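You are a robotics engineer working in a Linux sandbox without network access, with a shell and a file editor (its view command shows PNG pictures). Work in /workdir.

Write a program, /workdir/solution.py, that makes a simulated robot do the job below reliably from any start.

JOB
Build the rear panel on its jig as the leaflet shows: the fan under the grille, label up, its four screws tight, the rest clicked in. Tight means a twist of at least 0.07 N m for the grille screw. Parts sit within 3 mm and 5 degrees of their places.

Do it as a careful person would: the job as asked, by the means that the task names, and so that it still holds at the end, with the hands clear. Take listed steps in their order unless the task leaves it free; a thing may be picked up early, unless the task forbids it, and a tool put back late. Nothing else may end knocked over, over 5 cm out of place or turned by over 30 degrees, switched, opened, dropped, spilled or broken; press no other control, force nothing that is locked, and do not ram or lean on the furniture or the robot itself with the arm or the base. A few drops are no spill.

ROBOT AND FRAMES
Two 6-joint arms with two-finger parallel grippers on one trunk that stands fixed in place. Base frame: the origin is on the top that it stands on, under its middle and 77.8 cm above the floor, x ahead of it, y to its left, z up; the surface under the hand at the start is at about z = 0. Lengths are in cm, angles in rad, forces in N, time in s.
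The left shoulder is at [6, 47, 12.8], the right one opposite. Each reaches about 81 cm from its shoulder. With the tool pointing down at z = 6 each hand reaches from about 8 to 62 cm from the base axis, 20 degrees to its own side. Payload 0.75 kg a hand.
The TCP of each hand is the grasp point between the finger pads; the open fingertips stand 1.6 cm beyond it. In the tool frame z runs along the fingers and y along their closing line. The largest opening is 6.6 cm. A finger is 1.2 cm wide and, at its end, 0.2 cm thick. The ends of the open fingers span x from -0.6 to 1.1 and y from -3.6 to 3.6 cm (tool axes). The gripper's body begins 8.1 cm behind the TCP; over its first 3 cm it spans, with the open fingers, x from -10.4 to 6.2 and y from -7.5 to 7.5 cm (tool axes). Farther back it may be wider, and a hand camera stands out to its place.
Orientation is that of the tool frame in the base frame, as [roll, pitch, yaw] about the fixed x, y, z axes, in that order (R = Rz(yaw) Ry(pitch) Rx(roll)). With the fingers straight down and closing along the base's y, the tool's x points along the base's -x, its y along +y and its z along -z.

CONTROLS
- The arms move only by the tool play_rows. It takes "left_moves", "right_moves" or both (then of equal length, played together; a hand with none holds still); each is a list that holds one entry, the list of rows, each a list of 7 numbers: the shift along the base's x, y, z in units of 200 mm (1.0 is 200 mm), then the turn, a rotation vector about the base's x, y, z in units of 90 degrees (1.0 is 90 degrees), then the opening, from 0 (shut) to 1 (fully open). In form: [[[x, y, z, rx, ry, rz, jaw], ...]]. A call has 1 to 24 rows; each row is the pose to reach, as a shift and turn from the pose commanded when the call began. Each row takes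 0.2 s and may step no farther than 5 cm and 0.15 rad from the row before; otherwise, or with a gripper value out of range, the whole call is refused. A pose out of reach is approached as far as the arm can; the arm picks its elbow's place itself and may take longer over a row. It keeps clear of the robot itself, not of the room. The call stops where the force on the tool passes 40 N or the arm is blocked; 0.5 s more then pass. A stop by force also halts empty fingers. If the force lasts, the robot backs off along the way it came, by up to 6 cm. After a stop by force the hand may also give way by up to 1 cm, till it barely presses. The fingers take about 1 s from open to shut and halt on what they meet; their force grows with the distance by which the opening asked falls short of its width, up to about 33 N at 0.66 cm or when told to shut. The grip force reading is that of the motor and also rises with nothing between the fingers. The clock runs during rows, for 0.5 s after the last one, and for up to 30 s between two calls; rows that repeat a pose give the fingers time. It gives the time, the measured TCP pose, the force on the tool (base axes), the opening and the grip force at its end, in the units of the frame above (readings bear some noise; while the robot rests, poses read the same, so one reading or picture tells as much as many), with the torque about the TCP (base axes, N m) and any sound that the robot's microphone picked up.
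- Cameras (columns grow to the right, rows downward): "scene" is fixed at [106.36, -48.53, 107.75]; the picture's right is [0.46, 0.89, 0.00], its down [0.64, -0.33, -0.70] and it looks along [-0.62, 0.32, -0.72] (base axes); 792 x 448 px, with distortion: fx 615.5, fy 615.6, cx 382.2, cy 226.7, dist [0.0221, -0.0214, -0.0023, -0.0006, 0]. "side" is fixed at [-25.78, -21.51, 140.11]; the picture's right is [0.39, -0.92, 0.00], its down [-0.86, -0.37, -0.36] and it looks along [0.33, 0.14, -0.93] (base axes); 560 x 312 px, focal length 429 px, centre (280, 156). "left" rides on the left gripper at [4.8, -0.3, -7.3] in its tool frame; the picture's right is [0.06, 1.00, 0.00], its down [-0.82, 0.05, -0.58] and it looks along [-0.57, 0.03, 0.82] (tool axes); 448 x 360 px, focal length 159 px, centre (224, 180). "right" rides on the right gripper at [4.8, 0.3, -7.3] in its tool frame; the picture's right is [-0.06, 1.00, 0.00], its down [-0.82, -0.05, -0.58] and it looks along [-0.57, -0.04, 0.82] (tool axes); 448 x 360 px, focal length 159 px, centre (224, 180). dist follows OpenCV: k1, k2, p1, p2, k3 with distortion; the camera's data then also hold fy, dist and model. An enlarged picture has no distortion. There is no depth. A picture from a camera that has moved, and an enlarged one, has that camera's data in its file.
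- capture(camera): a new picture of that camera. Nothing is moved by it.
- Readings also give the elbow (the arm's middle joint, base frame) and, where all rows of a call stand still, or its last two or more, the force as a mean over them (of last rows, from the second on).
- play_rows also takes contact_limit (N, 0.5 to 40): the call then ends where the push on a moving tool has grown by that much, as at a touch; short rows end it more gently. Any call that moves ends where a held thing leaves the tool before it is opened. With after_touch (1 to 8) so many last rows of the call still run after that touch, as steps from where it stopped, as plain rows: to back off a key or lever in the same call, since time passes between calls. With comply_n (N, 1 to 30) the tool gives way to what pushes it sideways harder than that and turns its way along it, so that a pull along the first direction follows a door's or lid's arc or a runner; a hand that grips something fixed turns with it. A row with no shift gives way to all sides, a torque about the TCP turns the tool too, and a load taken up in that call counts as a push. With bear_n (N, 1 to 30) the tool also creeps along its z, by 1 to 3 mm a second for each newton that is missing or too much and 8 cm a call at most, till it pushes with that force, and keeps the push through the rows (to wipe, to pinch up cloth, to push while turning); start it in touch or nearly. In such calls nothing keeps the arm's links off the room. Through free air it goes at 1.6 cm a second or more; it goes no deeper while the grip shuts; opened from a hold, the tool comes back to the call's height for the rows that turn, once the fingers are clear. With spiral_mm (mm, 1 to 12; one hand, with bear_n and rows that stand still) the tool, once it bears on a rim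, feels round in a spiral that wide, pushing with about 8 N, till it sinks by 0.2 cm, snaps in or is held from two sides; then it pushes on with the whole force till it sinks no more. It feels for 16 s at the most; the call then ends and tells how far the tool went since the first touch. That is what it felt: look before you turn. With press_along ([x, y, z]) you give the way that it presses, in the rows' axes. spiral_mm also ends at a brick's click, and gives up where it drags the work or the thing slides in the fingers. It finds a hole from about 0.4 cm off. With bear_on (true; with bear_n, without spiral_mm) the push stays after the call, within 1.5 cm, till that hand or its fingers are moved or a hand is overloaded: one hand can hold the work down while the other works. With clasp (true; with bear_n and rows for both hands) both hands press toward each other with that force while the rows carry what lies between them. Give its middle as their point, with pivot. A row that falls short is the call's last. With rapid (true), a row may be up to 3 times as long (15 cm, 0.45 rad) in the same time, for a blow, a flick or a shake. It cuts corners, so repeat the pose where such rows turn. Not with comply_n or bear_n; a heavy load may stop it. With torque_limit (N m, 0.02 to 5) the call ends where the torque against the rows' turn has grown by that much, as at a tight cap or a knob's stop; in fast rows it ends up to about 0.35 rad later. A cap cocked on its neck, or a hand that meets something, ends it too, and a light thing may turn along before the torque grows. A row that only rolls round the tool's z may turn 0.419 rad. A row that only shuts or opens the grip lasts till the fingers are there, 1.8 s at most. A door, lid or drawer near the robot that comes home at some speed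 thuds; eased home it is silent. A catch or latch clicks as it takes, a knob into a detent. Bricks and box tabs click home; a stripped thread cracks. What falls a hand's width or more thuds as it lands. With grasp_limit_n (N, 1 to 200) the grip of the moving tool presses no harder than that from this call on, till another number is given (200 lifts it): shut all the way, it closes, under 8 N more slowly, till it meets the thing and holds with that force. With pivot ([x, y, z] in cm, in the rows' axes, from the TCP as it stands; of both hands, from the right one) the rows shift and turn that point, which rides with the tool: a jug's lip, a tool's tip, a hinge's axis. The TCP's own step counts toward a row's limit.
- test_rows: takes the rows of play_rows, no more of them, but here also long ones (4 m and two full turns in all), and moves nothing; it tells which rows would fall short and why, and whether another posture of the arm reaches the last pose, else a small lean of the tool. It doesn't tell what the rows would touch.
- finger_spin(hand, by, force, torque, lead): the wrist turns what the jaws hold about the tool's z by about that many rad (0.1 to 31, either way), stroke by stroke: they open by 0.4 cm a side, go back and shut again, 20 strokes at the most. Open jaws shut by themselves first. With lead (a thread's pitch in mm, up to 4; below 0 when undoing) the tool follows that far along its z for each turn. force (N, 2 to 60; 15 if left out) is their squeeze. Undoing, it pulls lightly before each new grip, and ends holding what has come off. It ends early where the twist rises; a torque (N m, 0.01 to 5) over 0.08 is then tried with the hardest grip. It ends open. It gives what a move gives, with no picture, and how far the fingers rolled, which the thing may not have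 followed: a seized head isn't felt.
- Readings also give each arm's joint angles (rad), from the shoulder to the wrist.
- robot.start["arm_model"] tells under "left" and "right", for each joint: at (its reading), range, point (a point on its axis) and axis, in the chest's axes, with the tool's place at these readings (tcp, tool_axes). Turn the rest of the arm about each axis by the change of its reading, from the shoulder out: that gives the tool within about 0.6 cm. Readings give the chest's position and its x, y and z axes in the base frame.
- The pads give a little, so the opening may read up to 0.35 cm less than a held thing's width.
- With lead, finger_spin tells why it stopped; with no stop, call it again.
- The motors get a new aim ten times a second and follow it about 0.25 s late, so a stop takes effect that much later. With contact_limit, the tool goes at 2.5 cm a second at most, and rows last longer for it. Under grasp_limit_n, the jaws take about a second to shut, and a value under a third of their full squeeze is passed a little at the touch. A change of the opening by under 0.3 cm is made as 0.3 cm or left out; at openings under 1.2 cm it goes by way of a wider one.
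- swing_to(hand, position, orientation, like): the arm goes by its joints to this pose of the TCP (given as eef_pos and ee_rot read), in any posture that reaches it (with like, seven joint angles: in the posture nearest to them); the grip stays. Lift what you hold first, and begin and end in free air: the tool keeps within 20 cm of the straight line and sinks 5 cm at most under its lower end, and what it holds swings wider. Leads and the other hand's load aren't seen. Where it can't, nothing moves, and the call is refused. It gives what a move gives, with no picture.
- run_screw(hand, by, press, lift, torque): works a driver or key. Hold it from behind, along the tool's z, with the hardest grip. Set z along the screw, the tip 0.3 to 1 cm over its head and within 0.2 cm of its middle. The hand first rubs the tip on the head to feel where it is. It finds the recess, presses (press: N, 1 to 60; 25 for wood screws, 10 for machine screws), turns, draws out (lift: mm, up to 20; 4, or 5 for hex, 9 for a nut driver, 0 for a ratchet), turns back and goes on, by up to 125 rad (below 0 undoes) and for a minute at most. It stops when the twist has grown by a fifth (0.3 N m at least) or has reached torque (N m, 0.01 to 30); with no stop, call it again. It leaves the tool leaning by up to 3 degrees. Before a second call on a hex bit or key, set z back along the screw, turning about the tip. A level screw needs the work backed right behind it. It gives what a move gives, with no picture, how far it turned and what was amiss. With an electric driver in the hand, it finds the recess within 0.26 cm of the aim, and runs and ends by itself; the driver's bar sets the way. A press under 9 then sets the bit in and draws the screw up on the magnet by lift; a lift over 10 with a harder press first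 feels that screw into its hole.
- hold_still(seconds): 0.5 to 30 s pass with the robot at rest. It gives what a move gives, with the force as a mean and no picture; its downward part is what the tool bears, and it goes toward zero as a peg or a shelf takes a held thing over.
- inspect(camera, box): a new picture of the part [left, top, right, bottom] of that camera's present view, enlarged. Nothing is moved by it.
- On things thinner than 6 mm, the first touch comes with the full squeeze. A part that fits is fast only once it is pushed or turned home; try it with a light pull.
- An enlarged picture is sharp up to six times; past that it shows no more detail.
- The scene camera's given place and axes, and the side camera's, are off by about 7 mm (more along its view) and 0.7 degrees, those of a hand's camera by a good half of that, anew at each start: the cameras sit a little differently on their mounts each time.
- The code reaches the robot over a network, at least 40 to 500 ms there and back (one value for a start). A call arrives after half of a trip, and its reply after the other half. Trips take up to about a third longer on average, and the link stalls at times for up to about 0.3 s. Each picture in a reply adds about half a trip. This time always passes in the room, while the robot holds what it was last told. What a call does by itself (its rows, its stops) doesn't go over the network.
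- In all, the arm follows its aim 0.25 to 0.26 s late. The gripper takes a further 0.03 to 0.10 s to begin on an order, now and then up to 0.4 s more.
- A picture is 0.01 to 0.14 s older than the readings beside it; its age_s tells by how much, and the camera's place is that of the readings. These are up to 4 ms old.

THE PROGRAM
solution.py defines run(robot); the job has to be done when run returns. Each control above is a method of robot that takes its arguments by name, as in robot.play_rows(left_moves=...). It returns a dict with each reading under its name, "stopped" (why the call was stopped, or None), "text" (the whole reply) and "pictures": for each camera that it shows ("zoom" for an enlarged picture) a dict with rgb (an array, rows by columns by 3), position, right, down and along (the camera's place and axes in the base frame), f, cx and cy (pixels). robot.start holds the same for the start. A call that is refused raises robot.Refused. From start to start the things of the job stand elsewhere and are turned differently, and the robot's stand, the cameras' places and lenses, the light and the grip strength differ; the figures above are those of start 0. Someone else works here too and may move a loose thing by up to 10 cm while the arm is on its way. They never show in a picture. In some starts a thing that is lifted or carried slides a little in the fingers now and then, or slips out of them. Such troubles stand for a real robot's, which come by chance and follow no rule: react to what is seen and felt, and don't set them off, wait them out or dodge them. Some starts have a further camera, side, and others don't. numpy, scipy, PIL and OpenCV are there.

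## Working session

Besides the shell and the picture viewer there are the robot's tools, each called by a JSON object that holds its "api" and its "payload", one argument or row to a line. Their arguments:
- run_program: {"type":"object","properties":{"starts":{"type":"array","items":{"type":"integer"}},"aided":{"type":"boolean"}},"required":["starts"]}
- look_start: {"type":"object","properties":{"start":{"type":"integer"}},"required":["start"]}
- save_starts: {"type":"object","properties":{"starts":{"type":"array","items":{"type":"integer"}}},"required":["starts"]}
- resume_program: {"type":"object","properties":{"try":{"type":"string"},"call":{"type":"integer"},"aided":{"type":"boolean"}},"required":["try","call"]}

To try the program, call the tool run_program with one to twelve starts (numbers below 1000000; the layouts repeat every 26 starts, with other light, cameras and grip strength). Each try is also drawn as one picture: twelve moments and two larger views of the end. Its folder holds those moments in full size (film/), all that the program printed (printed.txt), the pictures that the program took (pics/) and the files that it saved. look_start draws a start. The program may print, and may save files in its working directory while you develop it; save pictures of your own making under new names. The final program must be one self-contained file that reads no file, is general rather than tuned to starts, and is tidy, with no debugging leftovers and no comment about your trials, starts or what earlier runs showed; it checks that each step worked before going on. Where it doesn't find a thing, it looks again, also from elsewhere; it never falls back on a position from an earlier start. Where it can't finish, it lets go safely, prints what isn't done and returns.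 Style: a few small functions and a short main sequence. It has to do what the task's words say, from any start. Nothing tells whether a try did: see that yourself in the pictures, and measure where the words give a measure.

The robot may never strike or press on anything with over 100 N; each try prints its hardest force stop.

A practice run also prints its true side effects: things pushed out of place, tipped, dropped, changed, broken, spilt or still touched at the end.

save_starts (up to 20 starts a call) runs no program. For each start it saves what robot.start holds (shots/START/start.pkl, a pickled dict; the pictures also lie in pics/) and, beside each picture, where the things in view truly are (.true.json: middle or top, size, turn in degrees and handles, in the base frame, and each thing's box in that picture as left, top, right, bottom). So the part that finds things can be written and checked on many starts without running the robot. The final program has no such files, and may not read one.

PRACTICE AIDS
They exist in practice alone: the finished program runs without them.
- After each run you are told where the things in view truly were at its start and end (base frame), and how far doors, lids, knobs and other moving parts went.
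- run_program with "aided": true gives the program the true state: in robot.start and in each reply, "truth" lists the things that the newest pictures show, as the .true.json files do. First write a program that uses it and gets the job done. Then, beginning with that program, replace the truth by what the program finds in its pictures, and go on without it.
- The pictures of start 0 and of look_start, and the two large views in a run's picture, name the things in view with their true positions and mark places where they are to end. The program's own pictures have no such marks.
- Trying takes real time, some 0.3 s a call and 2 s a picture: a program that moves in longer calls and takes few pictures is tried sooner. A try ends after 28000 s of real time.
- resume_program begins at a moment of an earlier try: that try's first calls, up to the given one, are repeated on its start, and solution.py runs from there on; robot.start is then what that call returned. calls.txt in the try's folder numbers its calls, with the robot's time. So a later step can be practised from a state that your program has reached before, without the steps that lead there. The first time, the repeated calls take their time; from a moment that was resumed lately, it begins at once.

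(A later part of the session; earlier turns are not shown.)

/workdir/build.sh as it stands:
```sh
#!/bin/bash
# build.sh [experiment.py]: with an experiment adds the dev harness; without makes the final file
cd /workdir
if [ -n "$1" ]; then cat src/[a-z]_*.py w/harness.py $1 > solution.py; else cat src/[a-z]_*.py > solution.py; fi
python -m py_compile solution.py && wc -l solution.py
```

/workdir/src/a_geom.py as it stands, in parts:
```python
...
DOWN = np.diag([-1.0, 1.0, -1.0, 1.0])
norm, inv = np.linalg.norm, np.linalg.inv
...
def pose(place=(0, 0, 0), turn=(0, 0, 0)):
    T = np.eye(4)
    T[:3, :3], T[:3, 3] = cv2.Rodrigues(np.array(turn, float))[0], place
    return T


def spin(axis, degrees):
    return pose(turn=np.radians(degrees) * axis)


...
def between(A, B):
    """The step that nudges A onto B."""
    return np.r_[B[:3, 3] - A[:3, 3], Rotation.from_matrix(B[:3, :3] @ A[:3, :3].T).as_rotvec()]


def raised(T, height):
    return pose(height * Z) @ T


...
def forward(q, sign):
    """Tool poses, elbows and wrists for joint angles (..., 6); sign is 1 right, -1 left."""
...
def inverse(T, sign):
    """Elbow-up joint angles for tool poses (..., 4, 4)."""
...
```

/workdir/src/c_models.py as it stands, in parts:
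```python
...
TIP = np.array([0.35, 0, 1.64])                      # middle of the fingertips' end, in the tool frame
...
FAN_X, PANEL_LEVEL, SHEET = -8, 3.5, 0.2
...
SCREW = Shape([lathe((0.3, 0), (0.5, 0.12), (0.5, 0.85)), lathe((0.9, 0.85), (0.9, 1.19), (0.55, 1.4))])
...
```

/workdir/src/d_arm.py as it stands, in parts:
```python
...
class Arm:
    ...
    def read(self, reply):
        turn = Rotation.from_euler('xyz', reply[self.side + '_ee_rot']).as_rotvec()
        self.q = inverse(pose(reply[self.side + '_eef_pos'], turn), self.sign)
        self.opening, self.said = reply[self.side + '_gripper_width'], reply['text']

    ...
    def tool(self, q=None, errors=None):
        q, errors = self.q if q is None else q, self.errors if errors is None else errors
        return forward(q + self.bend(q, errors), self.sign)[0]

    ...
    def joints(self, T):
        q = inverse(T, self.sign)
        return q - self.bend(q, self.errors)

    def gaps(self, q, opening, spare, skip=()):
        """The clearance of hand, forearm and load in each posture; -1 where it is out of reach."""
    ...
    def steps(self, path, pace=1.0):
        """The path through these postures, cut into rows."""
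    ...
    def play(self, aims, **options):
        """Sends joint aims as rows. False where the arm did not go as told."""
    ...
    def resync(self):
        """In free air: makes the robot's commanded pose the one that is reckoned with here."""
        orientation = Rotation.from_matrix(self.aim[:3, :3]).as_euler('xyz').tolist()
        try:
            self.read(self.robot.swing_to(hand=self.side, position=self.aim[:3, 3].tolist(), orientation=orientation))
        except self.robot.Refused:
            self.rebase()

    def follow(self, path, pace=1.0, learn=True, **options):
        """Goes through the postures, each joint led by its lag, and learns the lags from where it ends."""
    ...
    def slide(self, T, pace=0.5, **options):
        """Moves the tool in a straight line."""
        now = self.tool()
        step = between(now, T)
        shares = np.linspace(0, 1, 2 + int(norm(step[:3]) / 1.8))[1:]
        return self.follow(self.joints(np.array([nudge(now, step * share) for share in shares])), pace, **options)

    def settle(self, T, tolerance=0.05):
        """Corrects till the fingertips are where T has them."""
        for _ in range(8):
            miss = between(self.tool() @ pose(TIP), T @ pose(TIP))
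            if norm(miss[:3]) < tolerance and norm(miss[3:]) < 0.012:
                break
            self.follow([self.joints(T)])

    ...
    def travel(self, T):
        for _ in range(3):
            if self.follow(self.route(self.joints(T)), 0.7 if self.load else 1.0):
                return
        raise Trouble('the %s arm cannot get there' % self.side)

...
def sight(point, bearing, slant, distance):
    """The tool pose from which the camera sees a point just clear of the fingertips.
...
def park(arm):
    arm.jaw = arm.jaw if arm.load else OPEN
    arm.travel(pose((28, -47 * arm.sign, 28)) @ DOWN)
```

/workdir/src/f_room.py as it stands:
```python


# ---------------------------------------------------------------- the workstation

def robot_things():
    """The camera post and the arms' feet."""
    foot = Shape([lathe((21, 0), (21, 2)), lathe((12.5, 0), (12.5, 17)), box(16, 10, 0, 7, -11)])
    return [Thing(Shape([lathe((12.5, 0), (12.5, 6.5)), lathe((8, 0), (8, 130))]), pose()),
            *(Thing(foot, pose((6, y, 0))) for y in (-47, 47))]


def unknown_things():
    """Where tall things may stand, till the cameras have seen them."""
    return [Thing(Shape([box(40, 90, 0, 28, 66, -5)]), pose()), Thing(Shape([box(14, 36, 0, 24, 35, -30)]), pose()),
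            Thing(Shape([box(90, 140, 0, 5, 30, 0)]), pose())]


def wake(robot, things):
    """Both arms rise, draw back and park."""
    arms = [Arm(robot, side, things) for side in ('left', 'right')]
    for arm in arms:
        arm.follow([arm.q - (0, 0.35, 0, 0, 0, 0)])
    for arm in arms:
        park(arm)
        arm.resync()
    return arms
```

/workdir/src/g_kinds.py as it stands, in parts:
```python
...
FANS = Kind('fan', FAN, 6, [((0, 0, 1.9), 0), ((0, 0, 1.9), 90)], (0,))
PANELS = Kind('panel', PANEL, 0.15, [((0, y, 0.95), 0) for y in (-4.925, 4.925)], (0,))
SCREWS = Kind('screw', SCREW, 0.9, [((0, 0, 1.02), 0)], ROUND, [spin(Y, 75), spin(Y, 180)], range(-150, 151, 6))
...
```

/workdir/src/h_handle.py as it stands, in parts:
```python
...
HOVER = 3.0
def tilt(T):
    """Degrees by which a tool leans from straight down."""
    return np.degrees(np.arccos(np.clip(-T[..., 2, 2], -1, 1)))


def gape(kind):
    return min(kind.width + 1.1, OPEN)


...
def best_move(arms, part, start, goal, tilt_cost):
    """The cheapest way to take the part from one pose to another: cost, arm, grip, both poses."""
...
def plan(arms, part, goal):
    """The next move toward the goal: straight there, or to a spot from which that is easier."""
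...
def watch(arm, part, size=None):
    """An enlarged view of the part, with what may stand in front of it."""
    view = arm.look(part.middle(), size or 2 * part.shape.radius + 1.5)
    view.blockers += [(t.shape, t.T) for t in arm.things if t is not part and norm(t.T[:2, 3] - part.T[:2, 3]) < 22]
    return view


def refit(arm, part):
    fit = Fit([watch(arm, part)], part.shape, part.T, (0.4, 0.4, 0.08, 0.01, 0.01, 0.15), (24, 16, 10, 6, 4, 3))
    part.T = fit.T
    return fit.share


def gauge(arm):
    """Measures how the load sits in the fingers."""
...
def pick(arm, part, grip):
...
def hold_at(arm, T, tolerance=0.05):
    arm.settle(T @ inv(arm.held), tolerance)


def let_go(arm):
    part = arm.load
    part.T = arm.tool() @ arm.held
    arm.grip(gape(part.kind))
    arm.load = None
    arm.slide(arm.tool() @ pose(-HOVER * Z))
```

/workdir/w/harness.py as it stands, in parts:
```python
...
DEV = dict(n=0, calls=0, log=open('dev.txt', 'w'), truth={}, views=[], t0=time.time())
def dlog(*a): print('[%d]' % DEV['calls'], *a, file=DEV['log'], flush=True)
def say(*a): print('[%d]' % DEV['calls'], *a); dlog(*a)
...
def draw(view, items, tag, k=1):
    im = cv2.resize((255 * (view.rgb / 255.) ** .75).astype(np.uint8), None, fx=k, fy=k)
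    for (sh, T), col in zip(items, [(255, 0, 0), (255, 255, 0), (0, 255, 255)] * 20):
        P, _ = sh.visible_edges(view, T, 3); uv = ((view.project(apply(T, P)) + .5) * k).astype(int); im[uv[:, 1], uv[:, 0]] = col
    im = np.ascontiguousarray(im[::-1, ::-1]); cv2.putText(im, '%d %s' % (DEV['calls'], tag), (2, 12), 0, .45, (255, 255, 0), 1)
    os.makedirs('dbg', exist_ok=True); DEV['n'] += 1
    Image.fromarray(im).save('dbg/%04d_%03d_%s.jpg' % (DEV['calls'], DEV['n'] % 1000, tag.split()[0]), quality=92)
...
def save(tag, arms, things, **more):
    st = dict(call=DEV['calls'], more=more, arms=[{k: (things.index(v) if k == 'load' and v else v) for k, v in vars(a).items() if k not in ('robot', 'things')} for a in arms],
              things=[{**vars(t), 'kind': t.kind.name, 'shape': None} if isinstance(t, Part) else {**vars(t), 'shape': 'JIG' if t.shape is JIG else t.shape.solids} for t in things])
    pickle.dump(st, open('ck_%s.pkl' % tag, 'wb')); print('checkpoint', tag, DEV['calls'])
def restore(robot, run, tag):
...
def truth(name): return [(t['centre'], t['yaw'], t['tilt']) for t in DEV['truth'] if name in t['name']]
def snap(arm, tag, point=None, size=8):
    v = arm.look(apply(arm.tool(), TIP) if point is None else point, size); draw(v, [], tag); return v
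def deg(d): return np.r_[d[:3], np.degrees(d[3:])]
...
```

View /workdir/w/m.png

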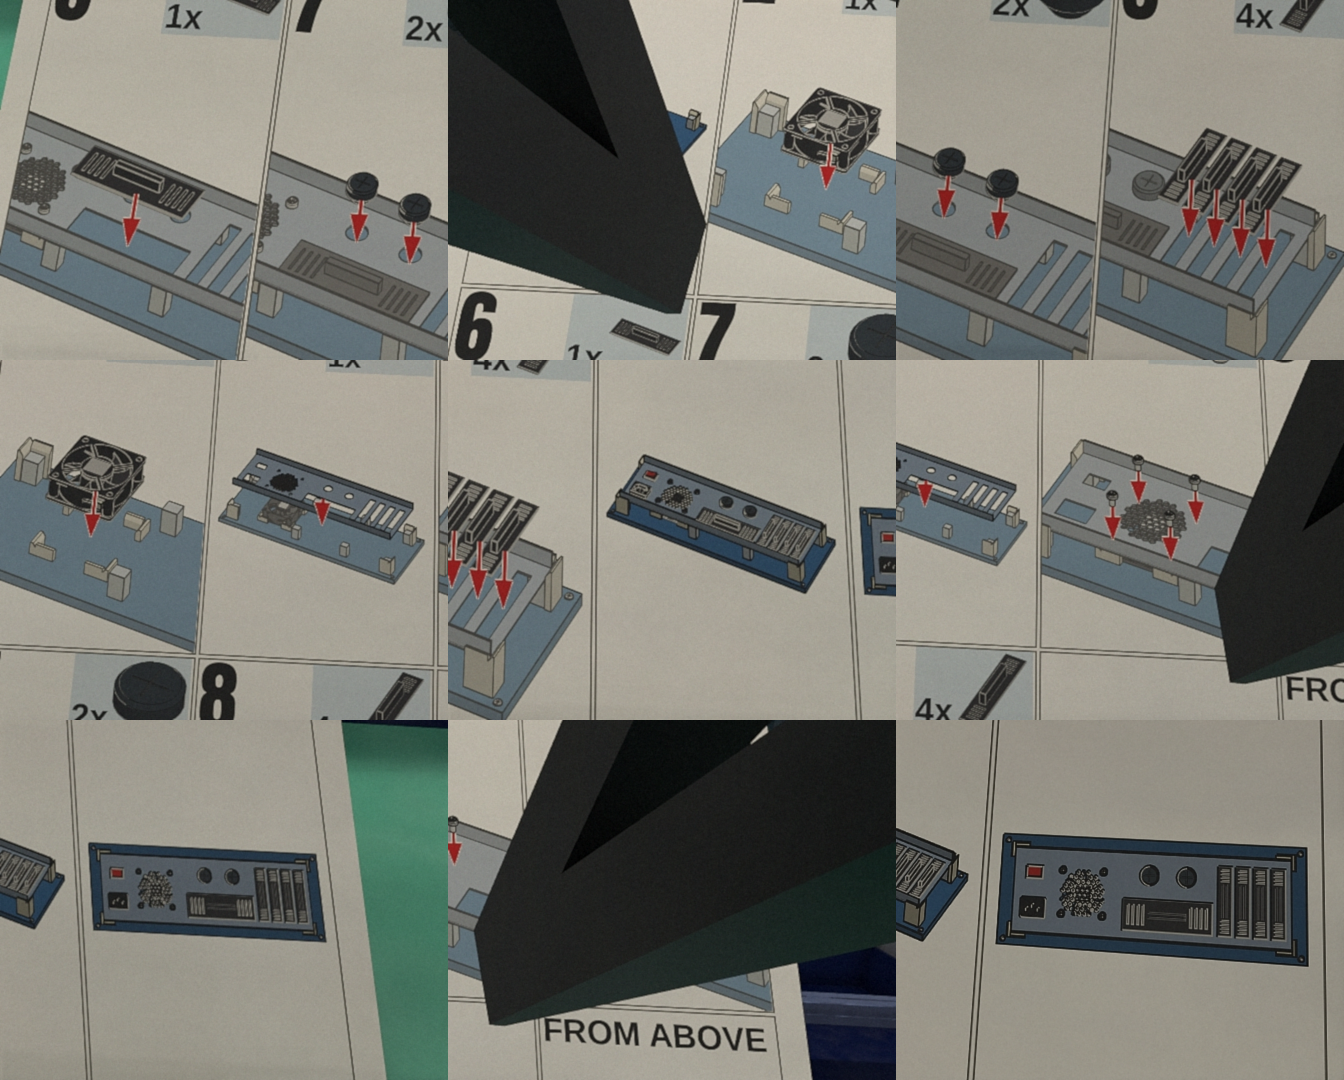

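```bash
cd /workdir && sed -i 's/foot = Shape(\[lathe((21, 0), (21, 2)), lathe((12.5, 0), (12.5, 17)), box(16, 10, 0, 7, -11)\])/foot = Shape([lathe((21, 0), (21, 2)), lathe((12.5, 0), (19.4, 9), (19.4, 17)), box(16, 10, 0, 7, -11)])/' src/f_room.py && cat > exp/e3.py <<'E'
def experiment(robot):
    arms, things, jig = restore(robot, '015', 'a'); L, R = arms
    of = lambda k: [t for t in things if getattr(t, 'kind', None) is k]
    R.travel(sight((58.5, -18, 16), 10, 60, 20)); snap(R, 'five', (58.5, -18, 16), 8); snap(R, 'five', (58.5, -18, 16), 3); park(R)
    fan, = of(FANS); goal = jig.T @ pose((FAN_X, 0, 1))
    t = time.time(); arm, grip, start, target, final = plan(arms, fan, goal); say(arm.side, final, tilt(start @ grip), tilt(target @ grip), time.time() - t)
    fan.T = start; pick(arm, fan, grip); say('held', deg(between(inv(grip), arm.held)), arm.opening)
    arm.travel(raised(target, 2.5) @ inv(arm.held)); gauge(arm); hold_at(arm, raised(target, 1.5))
    arm.slide(target @ inv(arm.held)); say('down', deg(between(target, arm.tool() @ arm.held)))
    for d in (.3, .6, 1.0):
        arm.play([arm.joints(raised(target, -d) @ inv(arm.held)) + arm.lag.mean(0)] * 4); say(d, deg(between(target, arm.tool() @ arm.held)), DEV['last'][arm.side + '_ft_force'])
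    let_go(arm); refit(arm, fan); say('fan', deg(between(target, fan.T)), truth('fan')); park(arm)
    save('b', arms, things)
    screw = next(s for s in of(SCREWS) if s.T[2, 3] > .8 and s.T[2, 2] > 0)
    t = time.time(); stage = pose((13, -8, 0)) @ spin(Z, 0) @ SCREWS.rests[0]
    moves = [best_move(arms, screw, screw.T, pose((13, -8, 0)) @ spin(Z, a) @ SCREWS.rests[0], .03) for a in range(0, 360, 90)]
    cost, arm, grip, start, target = min(moves, key=lambda m: m[0]); say(arm.side, cost, tilt(start @ grip), time.time() - t)
    screw.T = start; arm.jaw = gape(SCREWS)
    arm.travel(screw.T @ grip @ pose(-HOVER * Z)); v = watch(arm, screw); draw(v, [(SCREW, screw.T)], 'screw')
    arm.slide(screw.T @ grip @ pose(-0.8 * Z)); arm.settle(screw.T @ grip, 0.05); v = watch(arm, screw); draw(v, [(SCREW, screw.T)], 'screw')
    arm.grip(0); v = watch(arm, screw); draw(v, [(SCREW, screw.T)], 'screw'); say(arm.opening)
    arm.load, arm.held = screw, inv(arm.tool()) @ screw.T
    arm.slide(raised(arm.tool(), HOVER)); gauge(arm)
    arm.travel(raised(target, 2) @ inv(arm.held)); gauge(arm); arm.slide(raised(target, .1) @ inv(arm.held)); let_go(arm); v = watch(arm, screw); draw(v, [(SCREW, screw.T)], 'screw'); say(truth('screw'))
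    park(arm); save('c', arms, things)
    panel, = of(PANELS); goal = jig.T @ pose((0, 0, PANEL_LEVEL))
    arm, grip, start, target, final = plan(arms, panel, goal); say(arm.side, final, tilt(start @ grip), tilt(target @ grip), grip[:3, 3])
    arm.jaw = gape(PANELS); arm.travel(panel.T @ grip @ pose(-8 * Z)); refit(arm, panel)
    pick(arm, panel, grip); say('held', deg(between(inv(grip), arm.held)), arm.opening, truth('panel'), DEV['last'][arm.side + '_ft_force'])
    arm.travel(raised(target, 3) @ inv(arm.held)); gauge(arm); say('held', deg(between(inv(grip), arm.held)), truth('panel'))
    save('d', arms, things)
E
./build.sh exp/e3.py; cat > w/dbg.py <<'E'
import sys,glob; sys.path.insert(0,'/workdir/w')
from PIL import Image
import numpy as np, cv2
run,cols=sys.argv[1],int(sys.argv[2]); k=float(sys.argv[3]); pat=sys.argv[4] if len(sys.argv)>4 else ''
lo,hi=(int(sys.argv[5]),int(sys.argv[6])) if len(sys.argv)>6 else (0,1e9)
import re
F=[f for f in sorted(glob.glob(f'/workdir/runs/{run}_*/dbg/*.jpg')) if re.search(pat,f.split('/')[-1]) and lo<=int(f.split('/')[-1][:4])<=hi]
ims=[cv2.resize(np.array(Image.open(f)),None,fx=k,fy=k,interpolation=cv2.INTER_AREA) for f in F[:48]]
H=max(i.shape[0] for i in ims);W=max(i.shape[1] for i in ims);o=np.zeros((H*((len(ims)+cols-1)//cols),W*cols,3),np.uint8)
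for j,i in enumerate(ims):o[j//cols*H:j//cols*H+i.shape[0],j%cols*W:j%cols*W+i.shape[1]]=i
Image.fromarray(o).save('/workdir/w/m.png');print(len(F))
E
```

```text
943 solution.py
```

{"api": "resume_program", "payload": {
  "try": "015_start0",
  "call": 172,
  "aided": true
}}

```text
start 0: the program ran to its end; ended at 356 s after 35 calls; force stops 0; side effects: none; picture: runs/016_start0/film.png
truly, at the start (base frame, cm): exhaust fan middle [15.1, -4.4, 1.3], turned -85.0 degrees; rear panel middle [40.4, 1.8, 0.8], turned -90.0 degrees; grille screw middle [32.8, -8.6, 0.7], turned 41.0 degrees; grille screw middle [26.7, -5.8, 1.4], turned -34.0 degrees; grille screw middle [36.3, -19.0, 0.4], turned 0.0 degrees; power inlet middle [33.5, 45.3, 1.3], turned 176.0 degrees; snap-in rocker middle [25.5, 34.8, 0.8], turned -49.0 degrees; port blank middle [33.0, 25.5, 0.9], turned -155.0 degrees; grommet middle [22.8, -46.9, 0.7], turned 113.0 degrees; grommet middle [14.6, -30.0, 0.7], turned 161.0 degrees; slot blank middle [49.0, 23.5, 0.9], turned -67.0 degrees; slot blank middle [40.6, 37.5, 0.9], turned 177.0 degrees; slot blank middle [21.9, 27.4, 0.9], turned -115.0 degrees; slot blank middle [17.6, 15.4, 0.9], turned -177.0 degrees; cross screwdriver middle [34.5, -28.6, 10.1], turned -90.0 degrees; rear panel leaflet middle [59.3, -2.6, 13.3], turned -89.0 degrees
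truly, at the end (base frame, cm): exhaust fan middle [25.7, 5.5, 4.0], turned -89.0 degrees; rear panel middle [40.4, 1.8, 0.8], turned -90.0 degrees; grille screw middle [26.7, -5.8, 1.4], turned -34.0 degrees; grille screw middle [36.3, -19.0, 0.4], turned 0.0 degrees; power inlet middle [33.5, 45.3, 1.3], turned 176.0 degrees; snap-in rocker middle [25.5, 34.8, 0.8], turned -49.0 degrees; port blank middle [33.0, 25.5, 0.9], turned -155.0 degrees; grommet middle [22.8, -46.9, 0.7], turned 113.0 degrees; grommet middle [14.6, -30.0, 0.7], turned 161.0 degrees; slot blank middle [49.0, 23.5, 0.9], turned -67.0 degrees; slot blank middle [40.6, 37.5, 0.9], turned 177.0 degrees; slot blank middle [21.9, 27.4, 0.9], turned -115.0 degrees; slot blank middle [17.6, 15.4, 0.9], turned -177.0 degrees; exhaust fan rotor middle [25.6, 5.5, 4.0], turned to 2.7 degrees (shut 0.0, open 360.0); electric cross screwdriver middle [34.4, -37.3, 15.9], turned -90.0 degrees; way bar (green end pushed in: it drives in; red: o middle [33.9, -37.3, 10.8], slid to 0.5 (shut -0.5, open 0.5)
truly, parts that move: way bar (green end pushed in: it drives in; red: o slides from -5 (shut) to 5 (open) mm: 5 at the start, 5 to 5 on the way, 5 at the end; electric cross screwdriver shaft turns from 0 (shut) to 360 (open) degrees: 0 at the start, 0 to 0 on the way, 0 at the end; exhaust fan rotor turns from 0 (shut) to 360 (open) degrees: 0 at the start, -2.6 to 2.7 on the way, 2.7 at the end
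[176] left True 0.0 0.0 0.40436434745788574
[190] held [-0.13  0.1  -0.24  1.41 -7.19 -0.  ] 2.24
[201] down [ 0.03 -0.06  0.47 -0.23 -0.16 -0.15]
[202] 0.3 [ 0.08 -0.19  0.37 -0.57 -0.28 -0.23] [0.2, 0.6, 4.4]
[203] 0.6 [ 0.14 -0.3   0.34 -0.91 -0.41 -0.25] [0.9, -4.8, 8.6]
[204] 1.0 [ 0.14 -0.41  0.32 -1.25 -0.48 -0.26] [1.8, -3.0, 9.0]
Traceback (most recent call last):
  File "solution.py", line 909, in run
    try: experiment(Spy(robot))
         ~~~~~~~~~~^^^^^^^^^^^^
  File "solution.py", line 924, in experiment
    let_go(arm); refit(arm, fan); say('fan', deg(between(target, fan.T)), truth('fan')); park(arm)
                                                                          ~~~~~^^^^^^^
  File "solution.py", line 904, in truth
    def truth(name): return [(t['centre'], t['yaw'], t['tilt']) for t in DEV['truth'] if name in t['name']]
                                           ~^^^^^^^
KeyError: 'yaw'

real 28 s, 207 calls
```

```bash
cd /workdir && python w/dbg.py 016 3 1; cut -c1-200 runs/016_start0/dev.txt | sed -n '4,24p'
```

```text
6
[177] play_rows left {'left_moves': 23} t 317.6 [14.93, -4.34, 5.93] F [-2.8, 11.2, 0.0] w 6.54 0.0  
[178] fit fan share 0.43 moved [ 0.37  0.09 -0.02 -0.55 -0.29 -0.17] at [15.47 -4.31  0.03]
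[179] play_rows left {'left_moves': 3} t 319.7 [15.27, -3.93, 4.17] F [1.2, -8.2, 8.7] w 6.54 0.0  
[180] play_rows left {'left_moves': 2} t 320.9 [16.16, -3.9, 3.93] F [4.6, 0.5, 13.0] w 6.59 1.8  
[181] play_rows left {'left_moves': 2} t 322.2 [15.14, -3.84, 2.29] F [0.8, -2.4, 3.8] w 6.55 0.1  
[182] play_rows left {'left_moves': 2} t 323.4 [15.09, -3.89, 2.52] F [-1.0, 5.8, -3.1] w 6.54 0.1  
[183] play_rows left {'left_moves': 2} t 324.7 [15.04, -3.84, 2.48] F [2.2, -9.8, 0.1] w 6.55 0.2  
[184] play_rows left {'left_moves': 2} t 325.9 [15.05, -3.83, 2.37] F [2.1, -8.7, -2.7] w 6.54 0.0  
[185] play_rows left {'left_moves': 2} t 327.2 [14.94, -3.99, 2.87] F [1.7, -8.5, -1.8] w 6.54 0.0  
[186] play_rows left {'left_moves': 2} t 328.4 [15.03, -3.97, 2.84] F [2.1, -12.1, -0.1] w 6.54 0.2  
[187] play_rows left {'left_moves': 2} t 329.6 [15.13, -3.95, 2.94] F [1.2, -9.2, -2.5] w 6.54 0.0  
[188] play_rows left {'left_moves': 2} t 330.9 [15.2, -3.96, 2.96] F [1.0, -8.3, 3.8] w 2.26 33.4  
[189] play_rows left {'left_moves': 3} t 332.4 [15.17, -3.83, 5.48] F [0.9, 0.5, -5.1] w 2.24 33.0  
[190] fit fan share 0.19 moved [ 0.12 -0.14  0.18 -7.4   0.65 -0.07] at [15.6  -4.29  2.75]
[190] held [-0.13  0.1  -0.24  1.41 -7.19 -0.  ] 2.24
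[191] play_rows left {'left_moves': 9} t 335.6 [25.87, 6.16, 5.97] F [-0.2, -2.6, 1.9] w 2.24 33.1  
[192] fit fan share 0.36 moved [ 0.04 -0.02 -0.07 -0.19  0.92  0.04] at [26.53  6.13  3.14]
[193] play_rows left {'left_moves': 2} t 337.4 [25.85, 6.21, 5.3] F [5.7, -10.1, -1.7] w 2.24 32.8  
[194] play_rows left {'left_moves': 2} t 338.7 [25.82, 6.2, 5.39] F [1.3, -4.1, -3.7] w 2.24 33.5  
[195] play_rows left {'left_moves': 2} t 340.0 [25.74, 6.21, 5.42] F [-0.8, 3.7, -0.1] w 2.24 32.6  
[196] play_rows left {'left_moves': 2} t 341.2 [25.86, 6.03, 5.38] F [-2.4, 4.0, 0.8] w 2.24 33.4  
```

View /workdir/w/m.png

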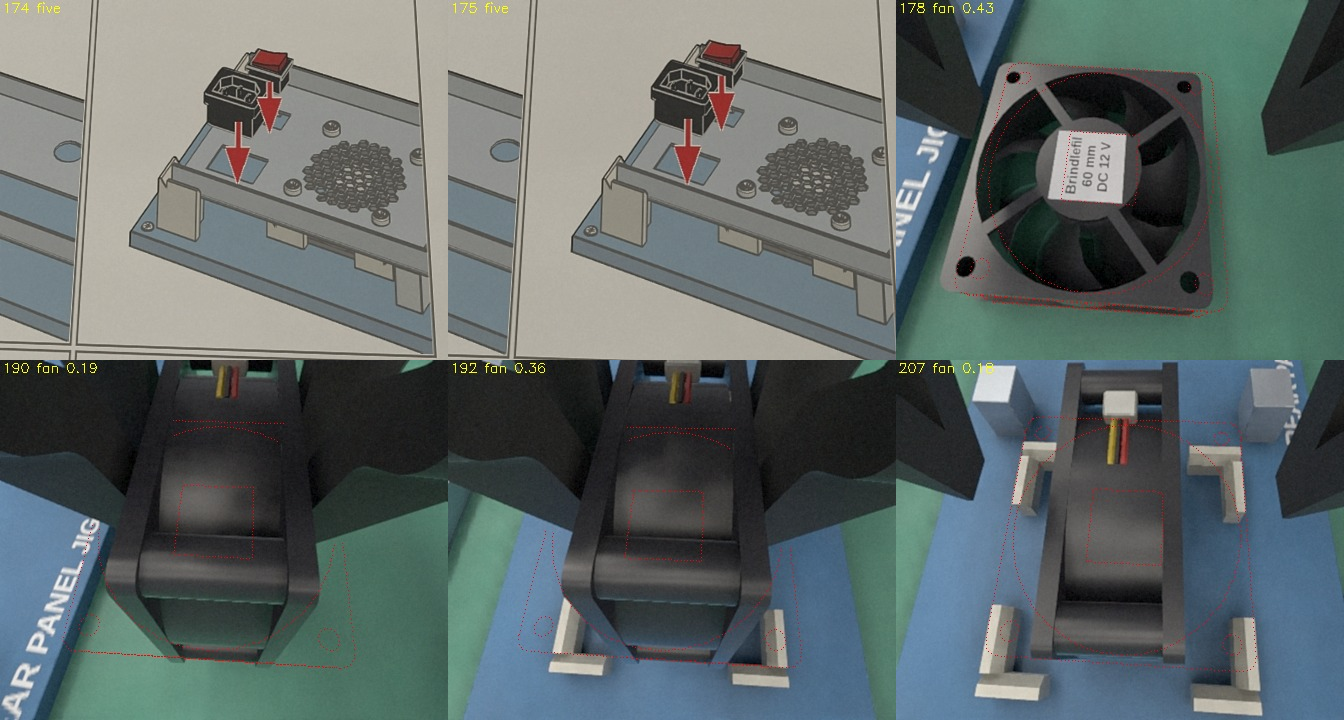

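```bash
cd /workdir && sed -i "s/def truth(name): return \[(t\['centre'\], t\['yaw'\], t\['tilt'\]) for t in DEV\['truth'\] if name in t\['name'\]\]/def truth(name): return [(t['centre'], t['yaw'], t['tilt']) for t in DEV['truth'] if name in t['name'] and 'yaw' in t]/" w/harness.py && cat > exp/e4.py <<'E'
def fine(arm, T, noise=0.0015, wr=8):
    tip = lambda q: arm.tool(q) @ pose(TIP)
    W = np.repeat([1, wr], 3); now = tip(arm.q)
    J = np.array([between(now, tip(arm.q + d)) * W for d in np.eye(6) * 1e-3]).T * 1e3
    miss = between(now, T @ pose(TIP)) * W; best = None
    for use in product((0, 1), repeat=6):
        A = J * use; step = np.linalg.lstsq(A, miss, rcond=None)[0]
        cost = norm(A @ step - miss) ** 2 + norm(A * noise) ** 2
        if best is None or cost < best[0]: best = cost, step * use
    return best[1]
def experiment(robot):
    arms, things, jig = restore(robot, '015', 'a'); L, R = arms
    rng = np.random.default_rng(1); LOG = []
    for arm in arms:
        for k in range(8):
            T = pose((rng.uniform(18, 30), -arm.sign * rng.uniform(2, 14), 9)) @ spin(Z, rng.choice([0, 90, -90])) @ spin(Y, rng.choice([0, 0, 30])) @ DOWN
            if arm.gaps(arm.joints(T)[None], 3, .5)[0] < 1: continue
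            arm.travel(raised(T, 3))
            for mode in (0, 1):
                if mode: arm.slide(raised(T, 3))
                arm.slide(T); errs = []
                for it in range(6):
                    m = between(arm.tool() @ pose(TIP), T @ pose(TIP)); errs.append(norm(m[:3]) * 10)
                    if it == 5: break
                    q0, lag0 = arm.q, arm.lag.copy(); goal = arm.joints(T) if mode == 0 else arm.q + fine(arm, T)
                    arm.follow([goal])
                    LOG.append(dict(side=arm.side, k=k, mode=mode, it=it, q0=q0, goal=goal, q=arm.q, aim=inverse(arm.aim, arm.sign), lag=lag0))
                dlog('RES', arm.side, mode, np.round(errs, 1), np.degrees(norm(m[3:])).round(2))
        park(arm)
    pickle.dump(LOG, open('log.pkl', 'wb'))
E
./build.sh exp/e4.py
```

```text
942 solution.py
```

{"api": "resume_program", "payload": {
  "try": "015_start0",
  "call": 172,
  "aided": true
}}

```text
start 0: the program ran to its end; ended at 667 s after 232 calls; force stops 0; side effects: none; picture: runs/017_start0/film.png
truly, at the start (base frame, cm): exhaust fan middle [15.1, -4.4, 1.3], turned -85.0 degrees; rear panel middle [40.4, 1.8, 0.8], turned -90.0 degrees; grille screw middle [32.8, -8.6, 0.7], turned 41.0 degrees; grille screw middle [26.7, -5.8, 1.4], turned -34.0 degrees; grille screw middle [36.3, -19.0, 0.4], turned 0.0 degrees; power inlet middle [33.5, 45.3, 1.3], turned 176.0 degrees; snap-in rocker middle [25.5, 34.8, 0.8], turned -49.0 degrees; port blank middle [33.0, 25.5, 0.9], turned -155.0 degrees; grommet middle [22.8, -46.9, 0.7], turned 113.0 degrees; grommet middle [14.6, -30.0, 0.7], turned 161.0 degrees; slot blank middle [49.0, 23.5, 0.9], turned -67.0 degrees; slot blank middle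 [40.6, 37.5, 0.9], turned 177.0 degrees; slot blank middle [21.9, 27.4, 0.9], turned -115.0 degrees; slot blank middle [17.6, 15.4, 0.9], turned -177.0 degrees; cross screwdriver middle [34.5, -28.6, 10.1], turned -90.0 degrees; rear panel leaflet middle [59.3, -2.6, 13.3], turned -89.0 degrees
truly, at the end (base frame, cm): exhaust fan middle [15.1, -4.4, 1.3], turned -85.0 degrees; rear panel middle [40.4, 1.8, 0.8], turned -90.0 degrees; grille screw middle [26.7, -5.8, 1.4], turned -34.0 degrees; grille screw middle [36.3, -19.0, 0.4], turned 0.0 degrees; power inlet middle [33.5, 45.3, 1.3], turned 176.0 degrees; snap-in rocker middle [25.5, 34.8, 0.8], turned -49.0 degrees; port blank middle [33.0, 25.5, 0.9], turned -155.0 degrees; grommet middle [22.8, -46.9, 0.7], turned 113.0 degrees; grommet middle [14.6, -30.0, 0.7], turned 161.0 degrees; slot blank middle [49.0, 23.5, 0.9], turned -67.0 degrees; slot blank middle [40.6, 37.5, 0.9], turned 177.0 degrees; slot blank middle [21.9, 27.4, 0.9], turned -115.0 degrees; slot blank middle [17.6, 15.4, 0.9], turned -177.0 degrees; electric cross screwdriver middle [34.4, -37.3, 15.9], turned -90.0 degrees; way bar (green end pushed in: it drives in; red: o middle [33.9, -37.3, 10.8], slid to 0.5 (shut -0.5, open 0.5); cross screwdriver middle [34.5, -28.6, 10.1], turned -90.0 degrees
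truly, parts that move: way bar (green end pushed in: it drives in; red: o slides from -5 (shut) to 5 (open) mm: 5 at the start, 5 to 5 on the way, 5 at the end; exhaust fan rotor turns from 0 (shut) to 360 (open) degrees: 0 at the start, 0 to 0 on the way, 0 at the end
real 76 s, 404 calls
```

```bash
cd /workdir && grep RES runs/017_start0/dev.txt | cut -d' ' -f3- | sort -s -k2,2; python - <<'E'
import pickle,numpy as np
np.set_printoptions(precision=1,suppress=True,linewidth=200,floatmode='fixed')
L=pickle.load(open('/workdir/runs/017_start0/log.pkl','rb'))
for l in L[10:30]: print(l['mode'],l['it'],'want',(l['goal']-l['q0'])*1e3,'did',(l['q']-l['q0'])*1e3,'aim-q',(l['aim']-l['q'])*1e3)
E
```

```text
left 0 [3.7 2.  1.4 1.1 0.6 1.4] 0.36
left 0 [1.5 1.5 1.3 4.4 4.  1.4] 0.23
left 0 [1.6 1.2 1.  1.2 1.4 1.1] 0.17
left 0 [0.2 1.3 1.2 1.3 1.  0.5] 0.2
left 0 [1.8 0.7 1.2 0.9 1.  1.8] 0.23
left 0 [0.9 0.8 0.7 1.4 0.8 1. ] 0.14
left 0 [0.6 0.4 0.4 0.2 0.8 1.1] 0.26
left 0 [0.6 0.3 0.6 0.5 1.  1. ] 0.44
right 0 [0.5 1.8 1.1 1.9 0.9 1.3] 0.31
right 0 [1.3 2.4 1.5 0.7 0.3 0.2] 0.05
right 0 [0.9 1.5 1.8 0.7 0.7 0.7] 0.21
right 0 [1.9 1.5 2.2 1.1 0.8 1.1] 0.24
right 0 [1.5 0.6 0.6 1.  1.2 1.3] 0.27
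right 0 [2.2 1.7 1.3 1.6 1.4 0.6] 0.24
right 0 [2.9 3.9 3.9 1.2 1.4 1.2] 0.25
right 0 [1.5 1.4 1.3 0.5 1.3 1.5] 0.18
left 1 [0.8 0.5 0.1 0.1 0.1 0.2] 0.16
left 1 [2.3 0.5 0.6 0.6 0.5 0.2] 0.41
left 1 [1.1 1.2 2.3 1.8 0.4 1. ] 0.46
left 1 [1.3 0.9 1.  0.9 1.7 1.5] 0.07
left 1 [1.5 0.9 0.8 1.  1.3 1.5] 0.51
left 1 [1.1 1.7 2.5 1.2 0.6 0.1] 0.24
left 1 [3.3 1.8 1.2 1.  1.  0.9] 0.2
left 1 [1.8 1.2 1.  0.6 0.3 0.4] 0.31
right 1 [1.4 1.5 1.3 1.3 1.  0.9] 0.16
right 1 [1.7 1.  1.1 0.8 1.1 0.6] 0.1
right 1 [1.4 1.8 1.2 1.2 1.  0.9] 0.25
right 1 [2.2 0.8 0.6 0.5 0.2 0.4] 0.1
right 1 [1.1 0.9 0.8 0.2 0.3 0.4] 0.12
right 1 [1.7 1.6 1.  0.5 0.4 0.8] 0.3
right 1 [2.2 0.4 0.2 0.2 0.2 0.3] 0.28
right 1 [0.3 2.1 0.6 1.2 0.3 0.5] 0.17
0 0 want [-1.8  1.9 -6.4 -1.0  6.4  2.6] did [ -4.7   6.7 -12.6  -0.9  12.1   4.8] aim-q [-0.4 -7.1 -9.1 -1.4 -0.7  4.3]
0 1 want [ 2.9 -4.8  6.2 -0.1 -5.6 -2.1] did [ 4.3 -0.4  3.1 -0.5 -1.8  0.3] aim-q [  2.4 -32.8  -2.1   1.1  -2.6  -6.4]
0 2 want [-1.4 -4.4  3.1  0.4 -3.8 -2.5] did [-0.9 -1.9 12.9  1.3 -9.2 -1.4] aim-q [ -2.0 -33.5 -13.2  -0.3   4.3  -6.5]
0 3 want [-0.4 -2.5 -9.8 -0.9  5.4 -1.1] did [ 0.4 -0.9  0.1 -2.0 -0.0 -4.1] aim-q [ -0.2 -34.1 -21.5  -0.3   7.0  -3.0]
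0 4 want [-0.8 -1.6 -9.9  1.1  5.4  3.0] did [ 0.2 -0.2 -7.7 -0.1  4.3  7.2] aim-q [ -2.8 -34.8 -19.7   4.0   6.0   1.0]
1 0 want [ 0.0  0.0  7.7  0.0 -9.1 -3.0] did [  0.2  -0.8  10.2   0.9 -13.4  -4.2] aim-q [  0.1 -20.0  -9.3   0.4   3.3  -1.4]
1 1 want [ 0.0  0.0  0.0 -1.6  0.0  1.7] did [ 0.3  0.1 -0.2  0.0  0.1  0.3] aim-q [  0.0 -20.9 -12.9  -1.3   4.0   1.5]
1 2 want [ 0.0  0.0  0.0 -2.2  0.0  1.9] did [-0.1  0.3 -1.1 -0.0  0.9 -0.1] aim-q [  0.4 -21.0 -11.9  -2.8   3.2   2.9]
1 3 want [ 0.0  0.0  0.0 -2.0  1.8  1.7] did [ 0.4 -0.1 -0.5 -5.5  2.3  3.8] aim-q [ -0.1 -20.6 -12.5   1.5   6.1  -0.0]
1 4 want [0.0 0.0 0.0 2.6 0.0 0.0] did [ 1.1  0.1 -0.6 -0.5  1.3 -0.8] aim-q [ -0.8 -20.9 -12.5   5.5   2.6   0.2]
0 0 want [ 0.1  6.1 -4.3 -0.8  3.0  0.5] did [ 0.3  9.1 -5.3 -0.5  1.6  0.5] aim-q [  0.2  -4.3 -12.3  -0.2   2.8   2.9]
0 1 want [-0.1 -3.0  1.0 -0.3  1.4 -0.0] did [-0.7 -6.3  3.0  2.3 -1.2 -0.5] aim-q [  0.9 -36.2  -6.0  -0.6   4.8   3.3]
0 2 want [ 0.6  3.3 -2.0 -2.7  2.6  0.4] did [ 2.6  7.7 -6.6 -3.2  5.1  2.7] aim-q [ 1.0 -7.5 -8.0  0.5  1.2  0.7]
0 3 want [-2.0 -4.4  4.6  0.5 -2.5 -2.2] did [-1.0 -0.1 -0.2  2.7 -0.6 -1.7] aim-q [ -3.4 -41.8  -0.4   2.0  -1.8   0.3]
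0 4 want [-1.0 -4.3  4.8 -2.2 -1.9 -0.5] did [-1.1 -1.4  0.8  0.9 -1.2 -1.4] aim-q [ -3.0 -43.0   1.7  -2.8  -1.8   3.7]
1 0 want [ 0.0  1.6  0.0  2.8 -3.0  0.0] did [ 0.6  4.3 -1.4  0.2  1.6  4.6] aim-q [-1.2 -5.4 -8.0  5.5 -3.8 -1.9]
1 1 want [ 0.0  0.0 -2.8  0.0  0.0 -4.1] did [ -0.3   0.7 -11.0   2.3   5.8  -0.9] aim-q [ -0.2 -22.2  -7.2  -0.6  -3.6  -2.7]
1 2 want [ 0.0  0.0  6.8  0.0 -3.8 -4.0] did [ 0.2 -2.4  6.3  1.9 -7.5  1.5] aim-q [ -0.7 -19.0  -2.9  -0.3   1.6  -6.9]
1 3 want [ 0.0  0.0  4.0 -2.5  0.0 -5.1] did [-0.1  1.3  3.0 -0.7  1.2 -6.8] aim-q [ -0.4 -22.7  -2.0  -3.0   2.1  -3.0]
1 4 want [ 0.0  0.0  0.0 -1.6  0.0  1.6] did [-0.5 -0.7 -0.1 -5.3  0.2  9.0] aim-q [ -0.0 -20.8  -6.4   1.5   3.1  -2.3]
```

```bash
cd /workdir && cat w/fr2.py | head -30; python - <<'E'
import pickle,numpy as np
np.set_printoptions(precision=1,suppress=True,linewidth=200,floatmode='fixed')
L=pickle.load(open('/workdir/runs/017_start0/log.pkl','rb'))
for side in('left','right'):
  for j in range(6):
    for s in(-1,1):
        r=[(l['aim']-l['q'])[j]*1e3 for l in L if l['side']==side and s*(l['q']-l['q0'])[j]>.0025]
        print(side,j+1,s,np.round(r).astype(int).tolist())
E
```

```text
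from lib0 import *
st=pickle.load(open('../shots/1/start.pkl','rb'))
K=Kin(st['arm_model']['left'])
X=[];Y=[];Q=[]
T0=rd(st,'left')
for f in ('006','007'):
  for l in pickle.load(open(f'../runs/{f}_start1/log.pkl','rb')):
    if l[0]!='move' or l[1]!='left':continue
    r=l[3];T=rd(r,'left');q=K.ik(T,np.array(r['left_joint angles'])[J])
    C=l[2].copy();C[:3,:3]=C[:3,:3]@T0[:3,:3].T@DOWN
    if np.linalg.norm(C[:3,3]-T[:3,3])>3:continue
    qc=K.ik(C,q);_,Jm=K.fk(q,True);Jm[:3]/=100
    X.append(qc-q);Y.append(Jm.T@np.r_[r['left_ft_force'],r['left_moment']]);Q.append(q)
X=np.array(X);Y=np.array(Y);Q=np.array(Q)
r2=(6*np.cos(Q[:,1])+30*np.sin(Q[:,1])+30*np.sin(Q[:,1]+Q[:,2]))
for j in range(6):
    A=np.c_[X[:,j],np.ones(len(X)),r2-35];c=np.linalg.lstsq(A,Y[:,j],rcond=None)[0]
    print(j,c,'res',np.std(A@c-Y[:,j]).round(3),'tau range',np.percentile(Y[:,j],[2,98]),'lag',np.percentile(X[:,j],[2,98]))
# analytic check
def Ry(a):return rot([0,a,0])
def Rz(a):return rot([0,0,a])
def fk(q,s):
    A=Rz(s*q[0])@Ry(q[1]);B=A@Ry(q[2]);C=B@Rz(s*q[3])@Ry(q[4])@Rz(s*q[5])
    return pose(np.array([6,-47*s,12.8])+A@[6,0,30]+30*B[:,2]+20*C[:,2],C)
for side,s in(('left',-1),('right',1)):
  for k in (0,1,5,13):
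    m=pickle.load(open(f'../shots/{k}/start.pkl','rb'))['arm_model'][side]
    F=fk(np.array(m['at'])[J],s);print(F[:3,3]-m['tcp']-(0,0,12.8),abs(F[:3,:3].T-m['tool_axes']).max().round(4))
left 1 -1 [0, -2, -1]
left 1 1 [4, 2, 1, -1, 0]
left 2 -1 [-36, -33, -33, -37, -42]
left 2 1 [-7, -4, -7, -5, -5, -6, -7, -7, -7]
left 3 -1 [-19, -16, -9, -20, -12, -8, -7, -8, -10, -10, -9, -13, -5, -8, -8, -5]
left 3 1 [-5, -2, -13, -9, -6, -3, -2, -6, 0, 1, 1, -8, -2, 10, 2, 1]
left 4 -1 [-1, 2, 0, 1, 1, 3, -1, -3, 0, 3]
left 4 1 [4, 3, 2, 3, 0, -1, 7, 3, 5]
left 5 -1 [-2, 4, 3, 2, -3, -2, -5, -6, -2, 0, -6, 3, -3, 0]
left 5 1 [5, -1, 6, 1, -4, 1, 3, 2, 0, 4, 4, 7, -1, -3, 2, 5, 3]
left 6 -1 [-3, -1, -3, -8, -3, -1, 0, 2, -5, -1, -2, -4]
left 6 1 [9, 0, 4, 1, 0, 1, -2, -2, -1, -2, 0, 0, 2, 7, 3, -1]
right 1 -1 [-1, 3]
right 1 1 [2, 0, 2]
right 2 -1 [-45, -44, -36, -39, -30, -46, -37, -34]
right 2 1 [-8, 0, 2, 1, -1, -1, 1, -9, 2, 0]
right 3 -1 [-15, -10, -10, -12, -10, -11, -10, -8, -13, -7, -15]
right 3 1 [1, 1, 5, 2, 1, -2, -2, -4, 1, 3, 0, -6, -1, 1, -1, -11]
right 4 -1 [-1, -2, 3, 4, 3, -1, 2, -3, 1, 3, 5, 2, -1, -1, 3, 0, -1, 0, -2, 5, 2]
right 4 1 [0, 2, 4, 3, 3, 1, 0, -4, -2, -3, 6, -1, -6, -2, -6, -1, -3]
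right 5 -1 [-11, -4, -1, 2, -4, -9, 0, 0, 2, -9, 0, -2, -5, -3, 3, -2, -2, -10, -5]
right 5 1 [-1, 8, 10, 5, 1, 2, -1, -3, -3, 2, 4, 3, 6, 2, 2, 8]
right 6 -1 [0, -8, 4, 1, 2, -3, 5, 10, 10, -1, 8, -3]
right 6 1 [2, -2, 0, 0, -2, -2, 8, 1, 1, 4, -3, 2, 2, 10, -4, 4, 0, -1]
```

```bash
cd /workdir && cat > exp/e5.py <<'E'
def experiment(robot):
    arms, things, jig = restore(robot, '015', 'a'); L, R = arms
    L.travel(pose((24, 8, 9)) @ DOWN); L.resync(); q0 = inverse(L.aim, -1); c = np.zeros(6)
    def go(tag, *steps):
        nonlocal c
        r = robot.play_rows(left_moves=[[[*(np.array(s) / np.repeat([20, np.pi / 2], 3)).tolist(), 1] for s in steps]]); c = c + steps[-1]; L.read(r)
        j = np.array(r['left_joint angles'])[[0, 1, 3, 4, 5, 6]]; d = between(L.aim, forward(L.q, -1)[0])
        dlog('RES', tag, 'cmd', (c * [10, 10, 10, 1e3, 1e3, 1e3]).round(1), 'is', (d * [10, 10, 10, 1e3, 1e3, 1e3]).round(1), 'q', ((L.q - q0) * 1e3).round().astype(int), ((j - q0) * 1e3).round().astype(int))
    z = np.zeros(6); e = np.eye(6)
    for _ in range(6): go('A', z, z)
    for _ in range(10): go('B', e[2] * -.04, e[2] * -.04)
    for _ in range(8): go('C', e[2] * 1, e[2] * 2, e[2], z, z)
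    for _ in range(8): go('D', e[5] * .001, e[5] * .001)
    for _ in range(4): go('E', *[z] * 12)
E
./build.sh exp/e5.py
```

```text
926 solution.py
```

{"api": "resume_program", "payload": {
  "try": "015_start0",
  "call": 172,
  "aided": true
}}

```text
start 0: the program ran to its end; ended at 367 s after 38 calls; force stops 0; side effects: none; picture: runs/018_start0/film.png
truly, at the start (base frame, cm): exhaust fan middle [15.1, -4.4, 1.3], turned -85.0 degrees; rear panel middle [40.4, 1.8, 0.8], turned -90.0 degrees; grille screw middle [32.8, -8.6, 0.7], turned 41.0 degrees; grille screw middle [26.7, -5.8, 1.4], turned -34.0 degrees; grille screw middle [36.3, -19.0, 0.4], turned 0.0 degrees; power inlet middle [33.5, 45.3, 1.3], turned 176.0 degrees; snap-in rocker middle [25.5, 34.8, 0.8], turned -49.0 degrees; port blank middle [33.0, 25.5, 0.9], turned -155.0 degrees; grommet middle [22.8, -46.9, 0.7], turned 113.0 degrees; grommet middle [14.6, -30.0, 0.7], turned 161.0 degrees; slot blank middle [49.0, 23.5, 0.9], turned -67.0 degrees; slot blank middle [40.6, 37.5, 0.9], turned 177.0 degrees; slot blank middle [21.9, 27.4, 0.9], turned -115.0 degrees; slot blank middle [17.6, 15.4, 0.9], turned -177.0 degrees; cross screwdriver middle [34.5, -28.6, 10.1], turned -90.0 degrees; rear panel leaflet middle [59.3, -2.6, 13.3], turned -89.0 degrees
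truly, at the end (base frame, cm): exhaust fan middle [15.1, -4.4, 1.3], turned -85.0 degrees; rear panel middle [40.4, 1.8, 0.8], turned -90.0 degrees; grille screw middle [26.7, -5.8, 1.4], turned -34.0 degrees; grille screw middle [36.3, -19.0, 0.4], turned 0.0 degrees; power inlet middle [33.5, 45.3, 1.3], turned 176.0 degrees; snap-in rocker middle [25.5, 34.8, 0.8], turned -49.0 degrees; port blank middle [33.0, 25.5, 0.9], turned -155.0 degrees; grommet middle [22.8, -46.9, 0.7], turned 113.0 degrees; grommet middle [14.6, -30.0, 0.7], turned 161.0 degrees; slot blank middle [49.0, 23.5, 0.9], turned -67.0 degrees; slot blank middle [40.6, 37.5, 0.9], turned 177.0 degrees; slot blank middle [21.9, 27.4, 0.9], turned -115.0 degrees; slot blank middle [17.6, 15.4, 0.9], turned -177.0 degrees; exhaust fan rotor middle [15.1, -4.4, 1.2], turned to 0.0 degrees (shut 0.0, open 360.0); electric cross screwdriver middle [34.4, -37.3, 15.9], turned -90.0 degrees; way bar (green end pushed in: it drives in; red: o middle [33.9, -37.3, 10.8], slid to 0.5 (shut -0.5, open 0.5)
truly, parts that move: way bar (green end pushed in: it drives in; red: o slides from -5 (shut) to 5 (open) mm: 5 at the start, 5 to 5 on the way, 5 at the end; exhaust fan rotor turns from 0 (shut) to 360 (open) degrees: 0 at the start, 0 to 0 on the way, 0 at the end
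real 13 s, 210 calls
```

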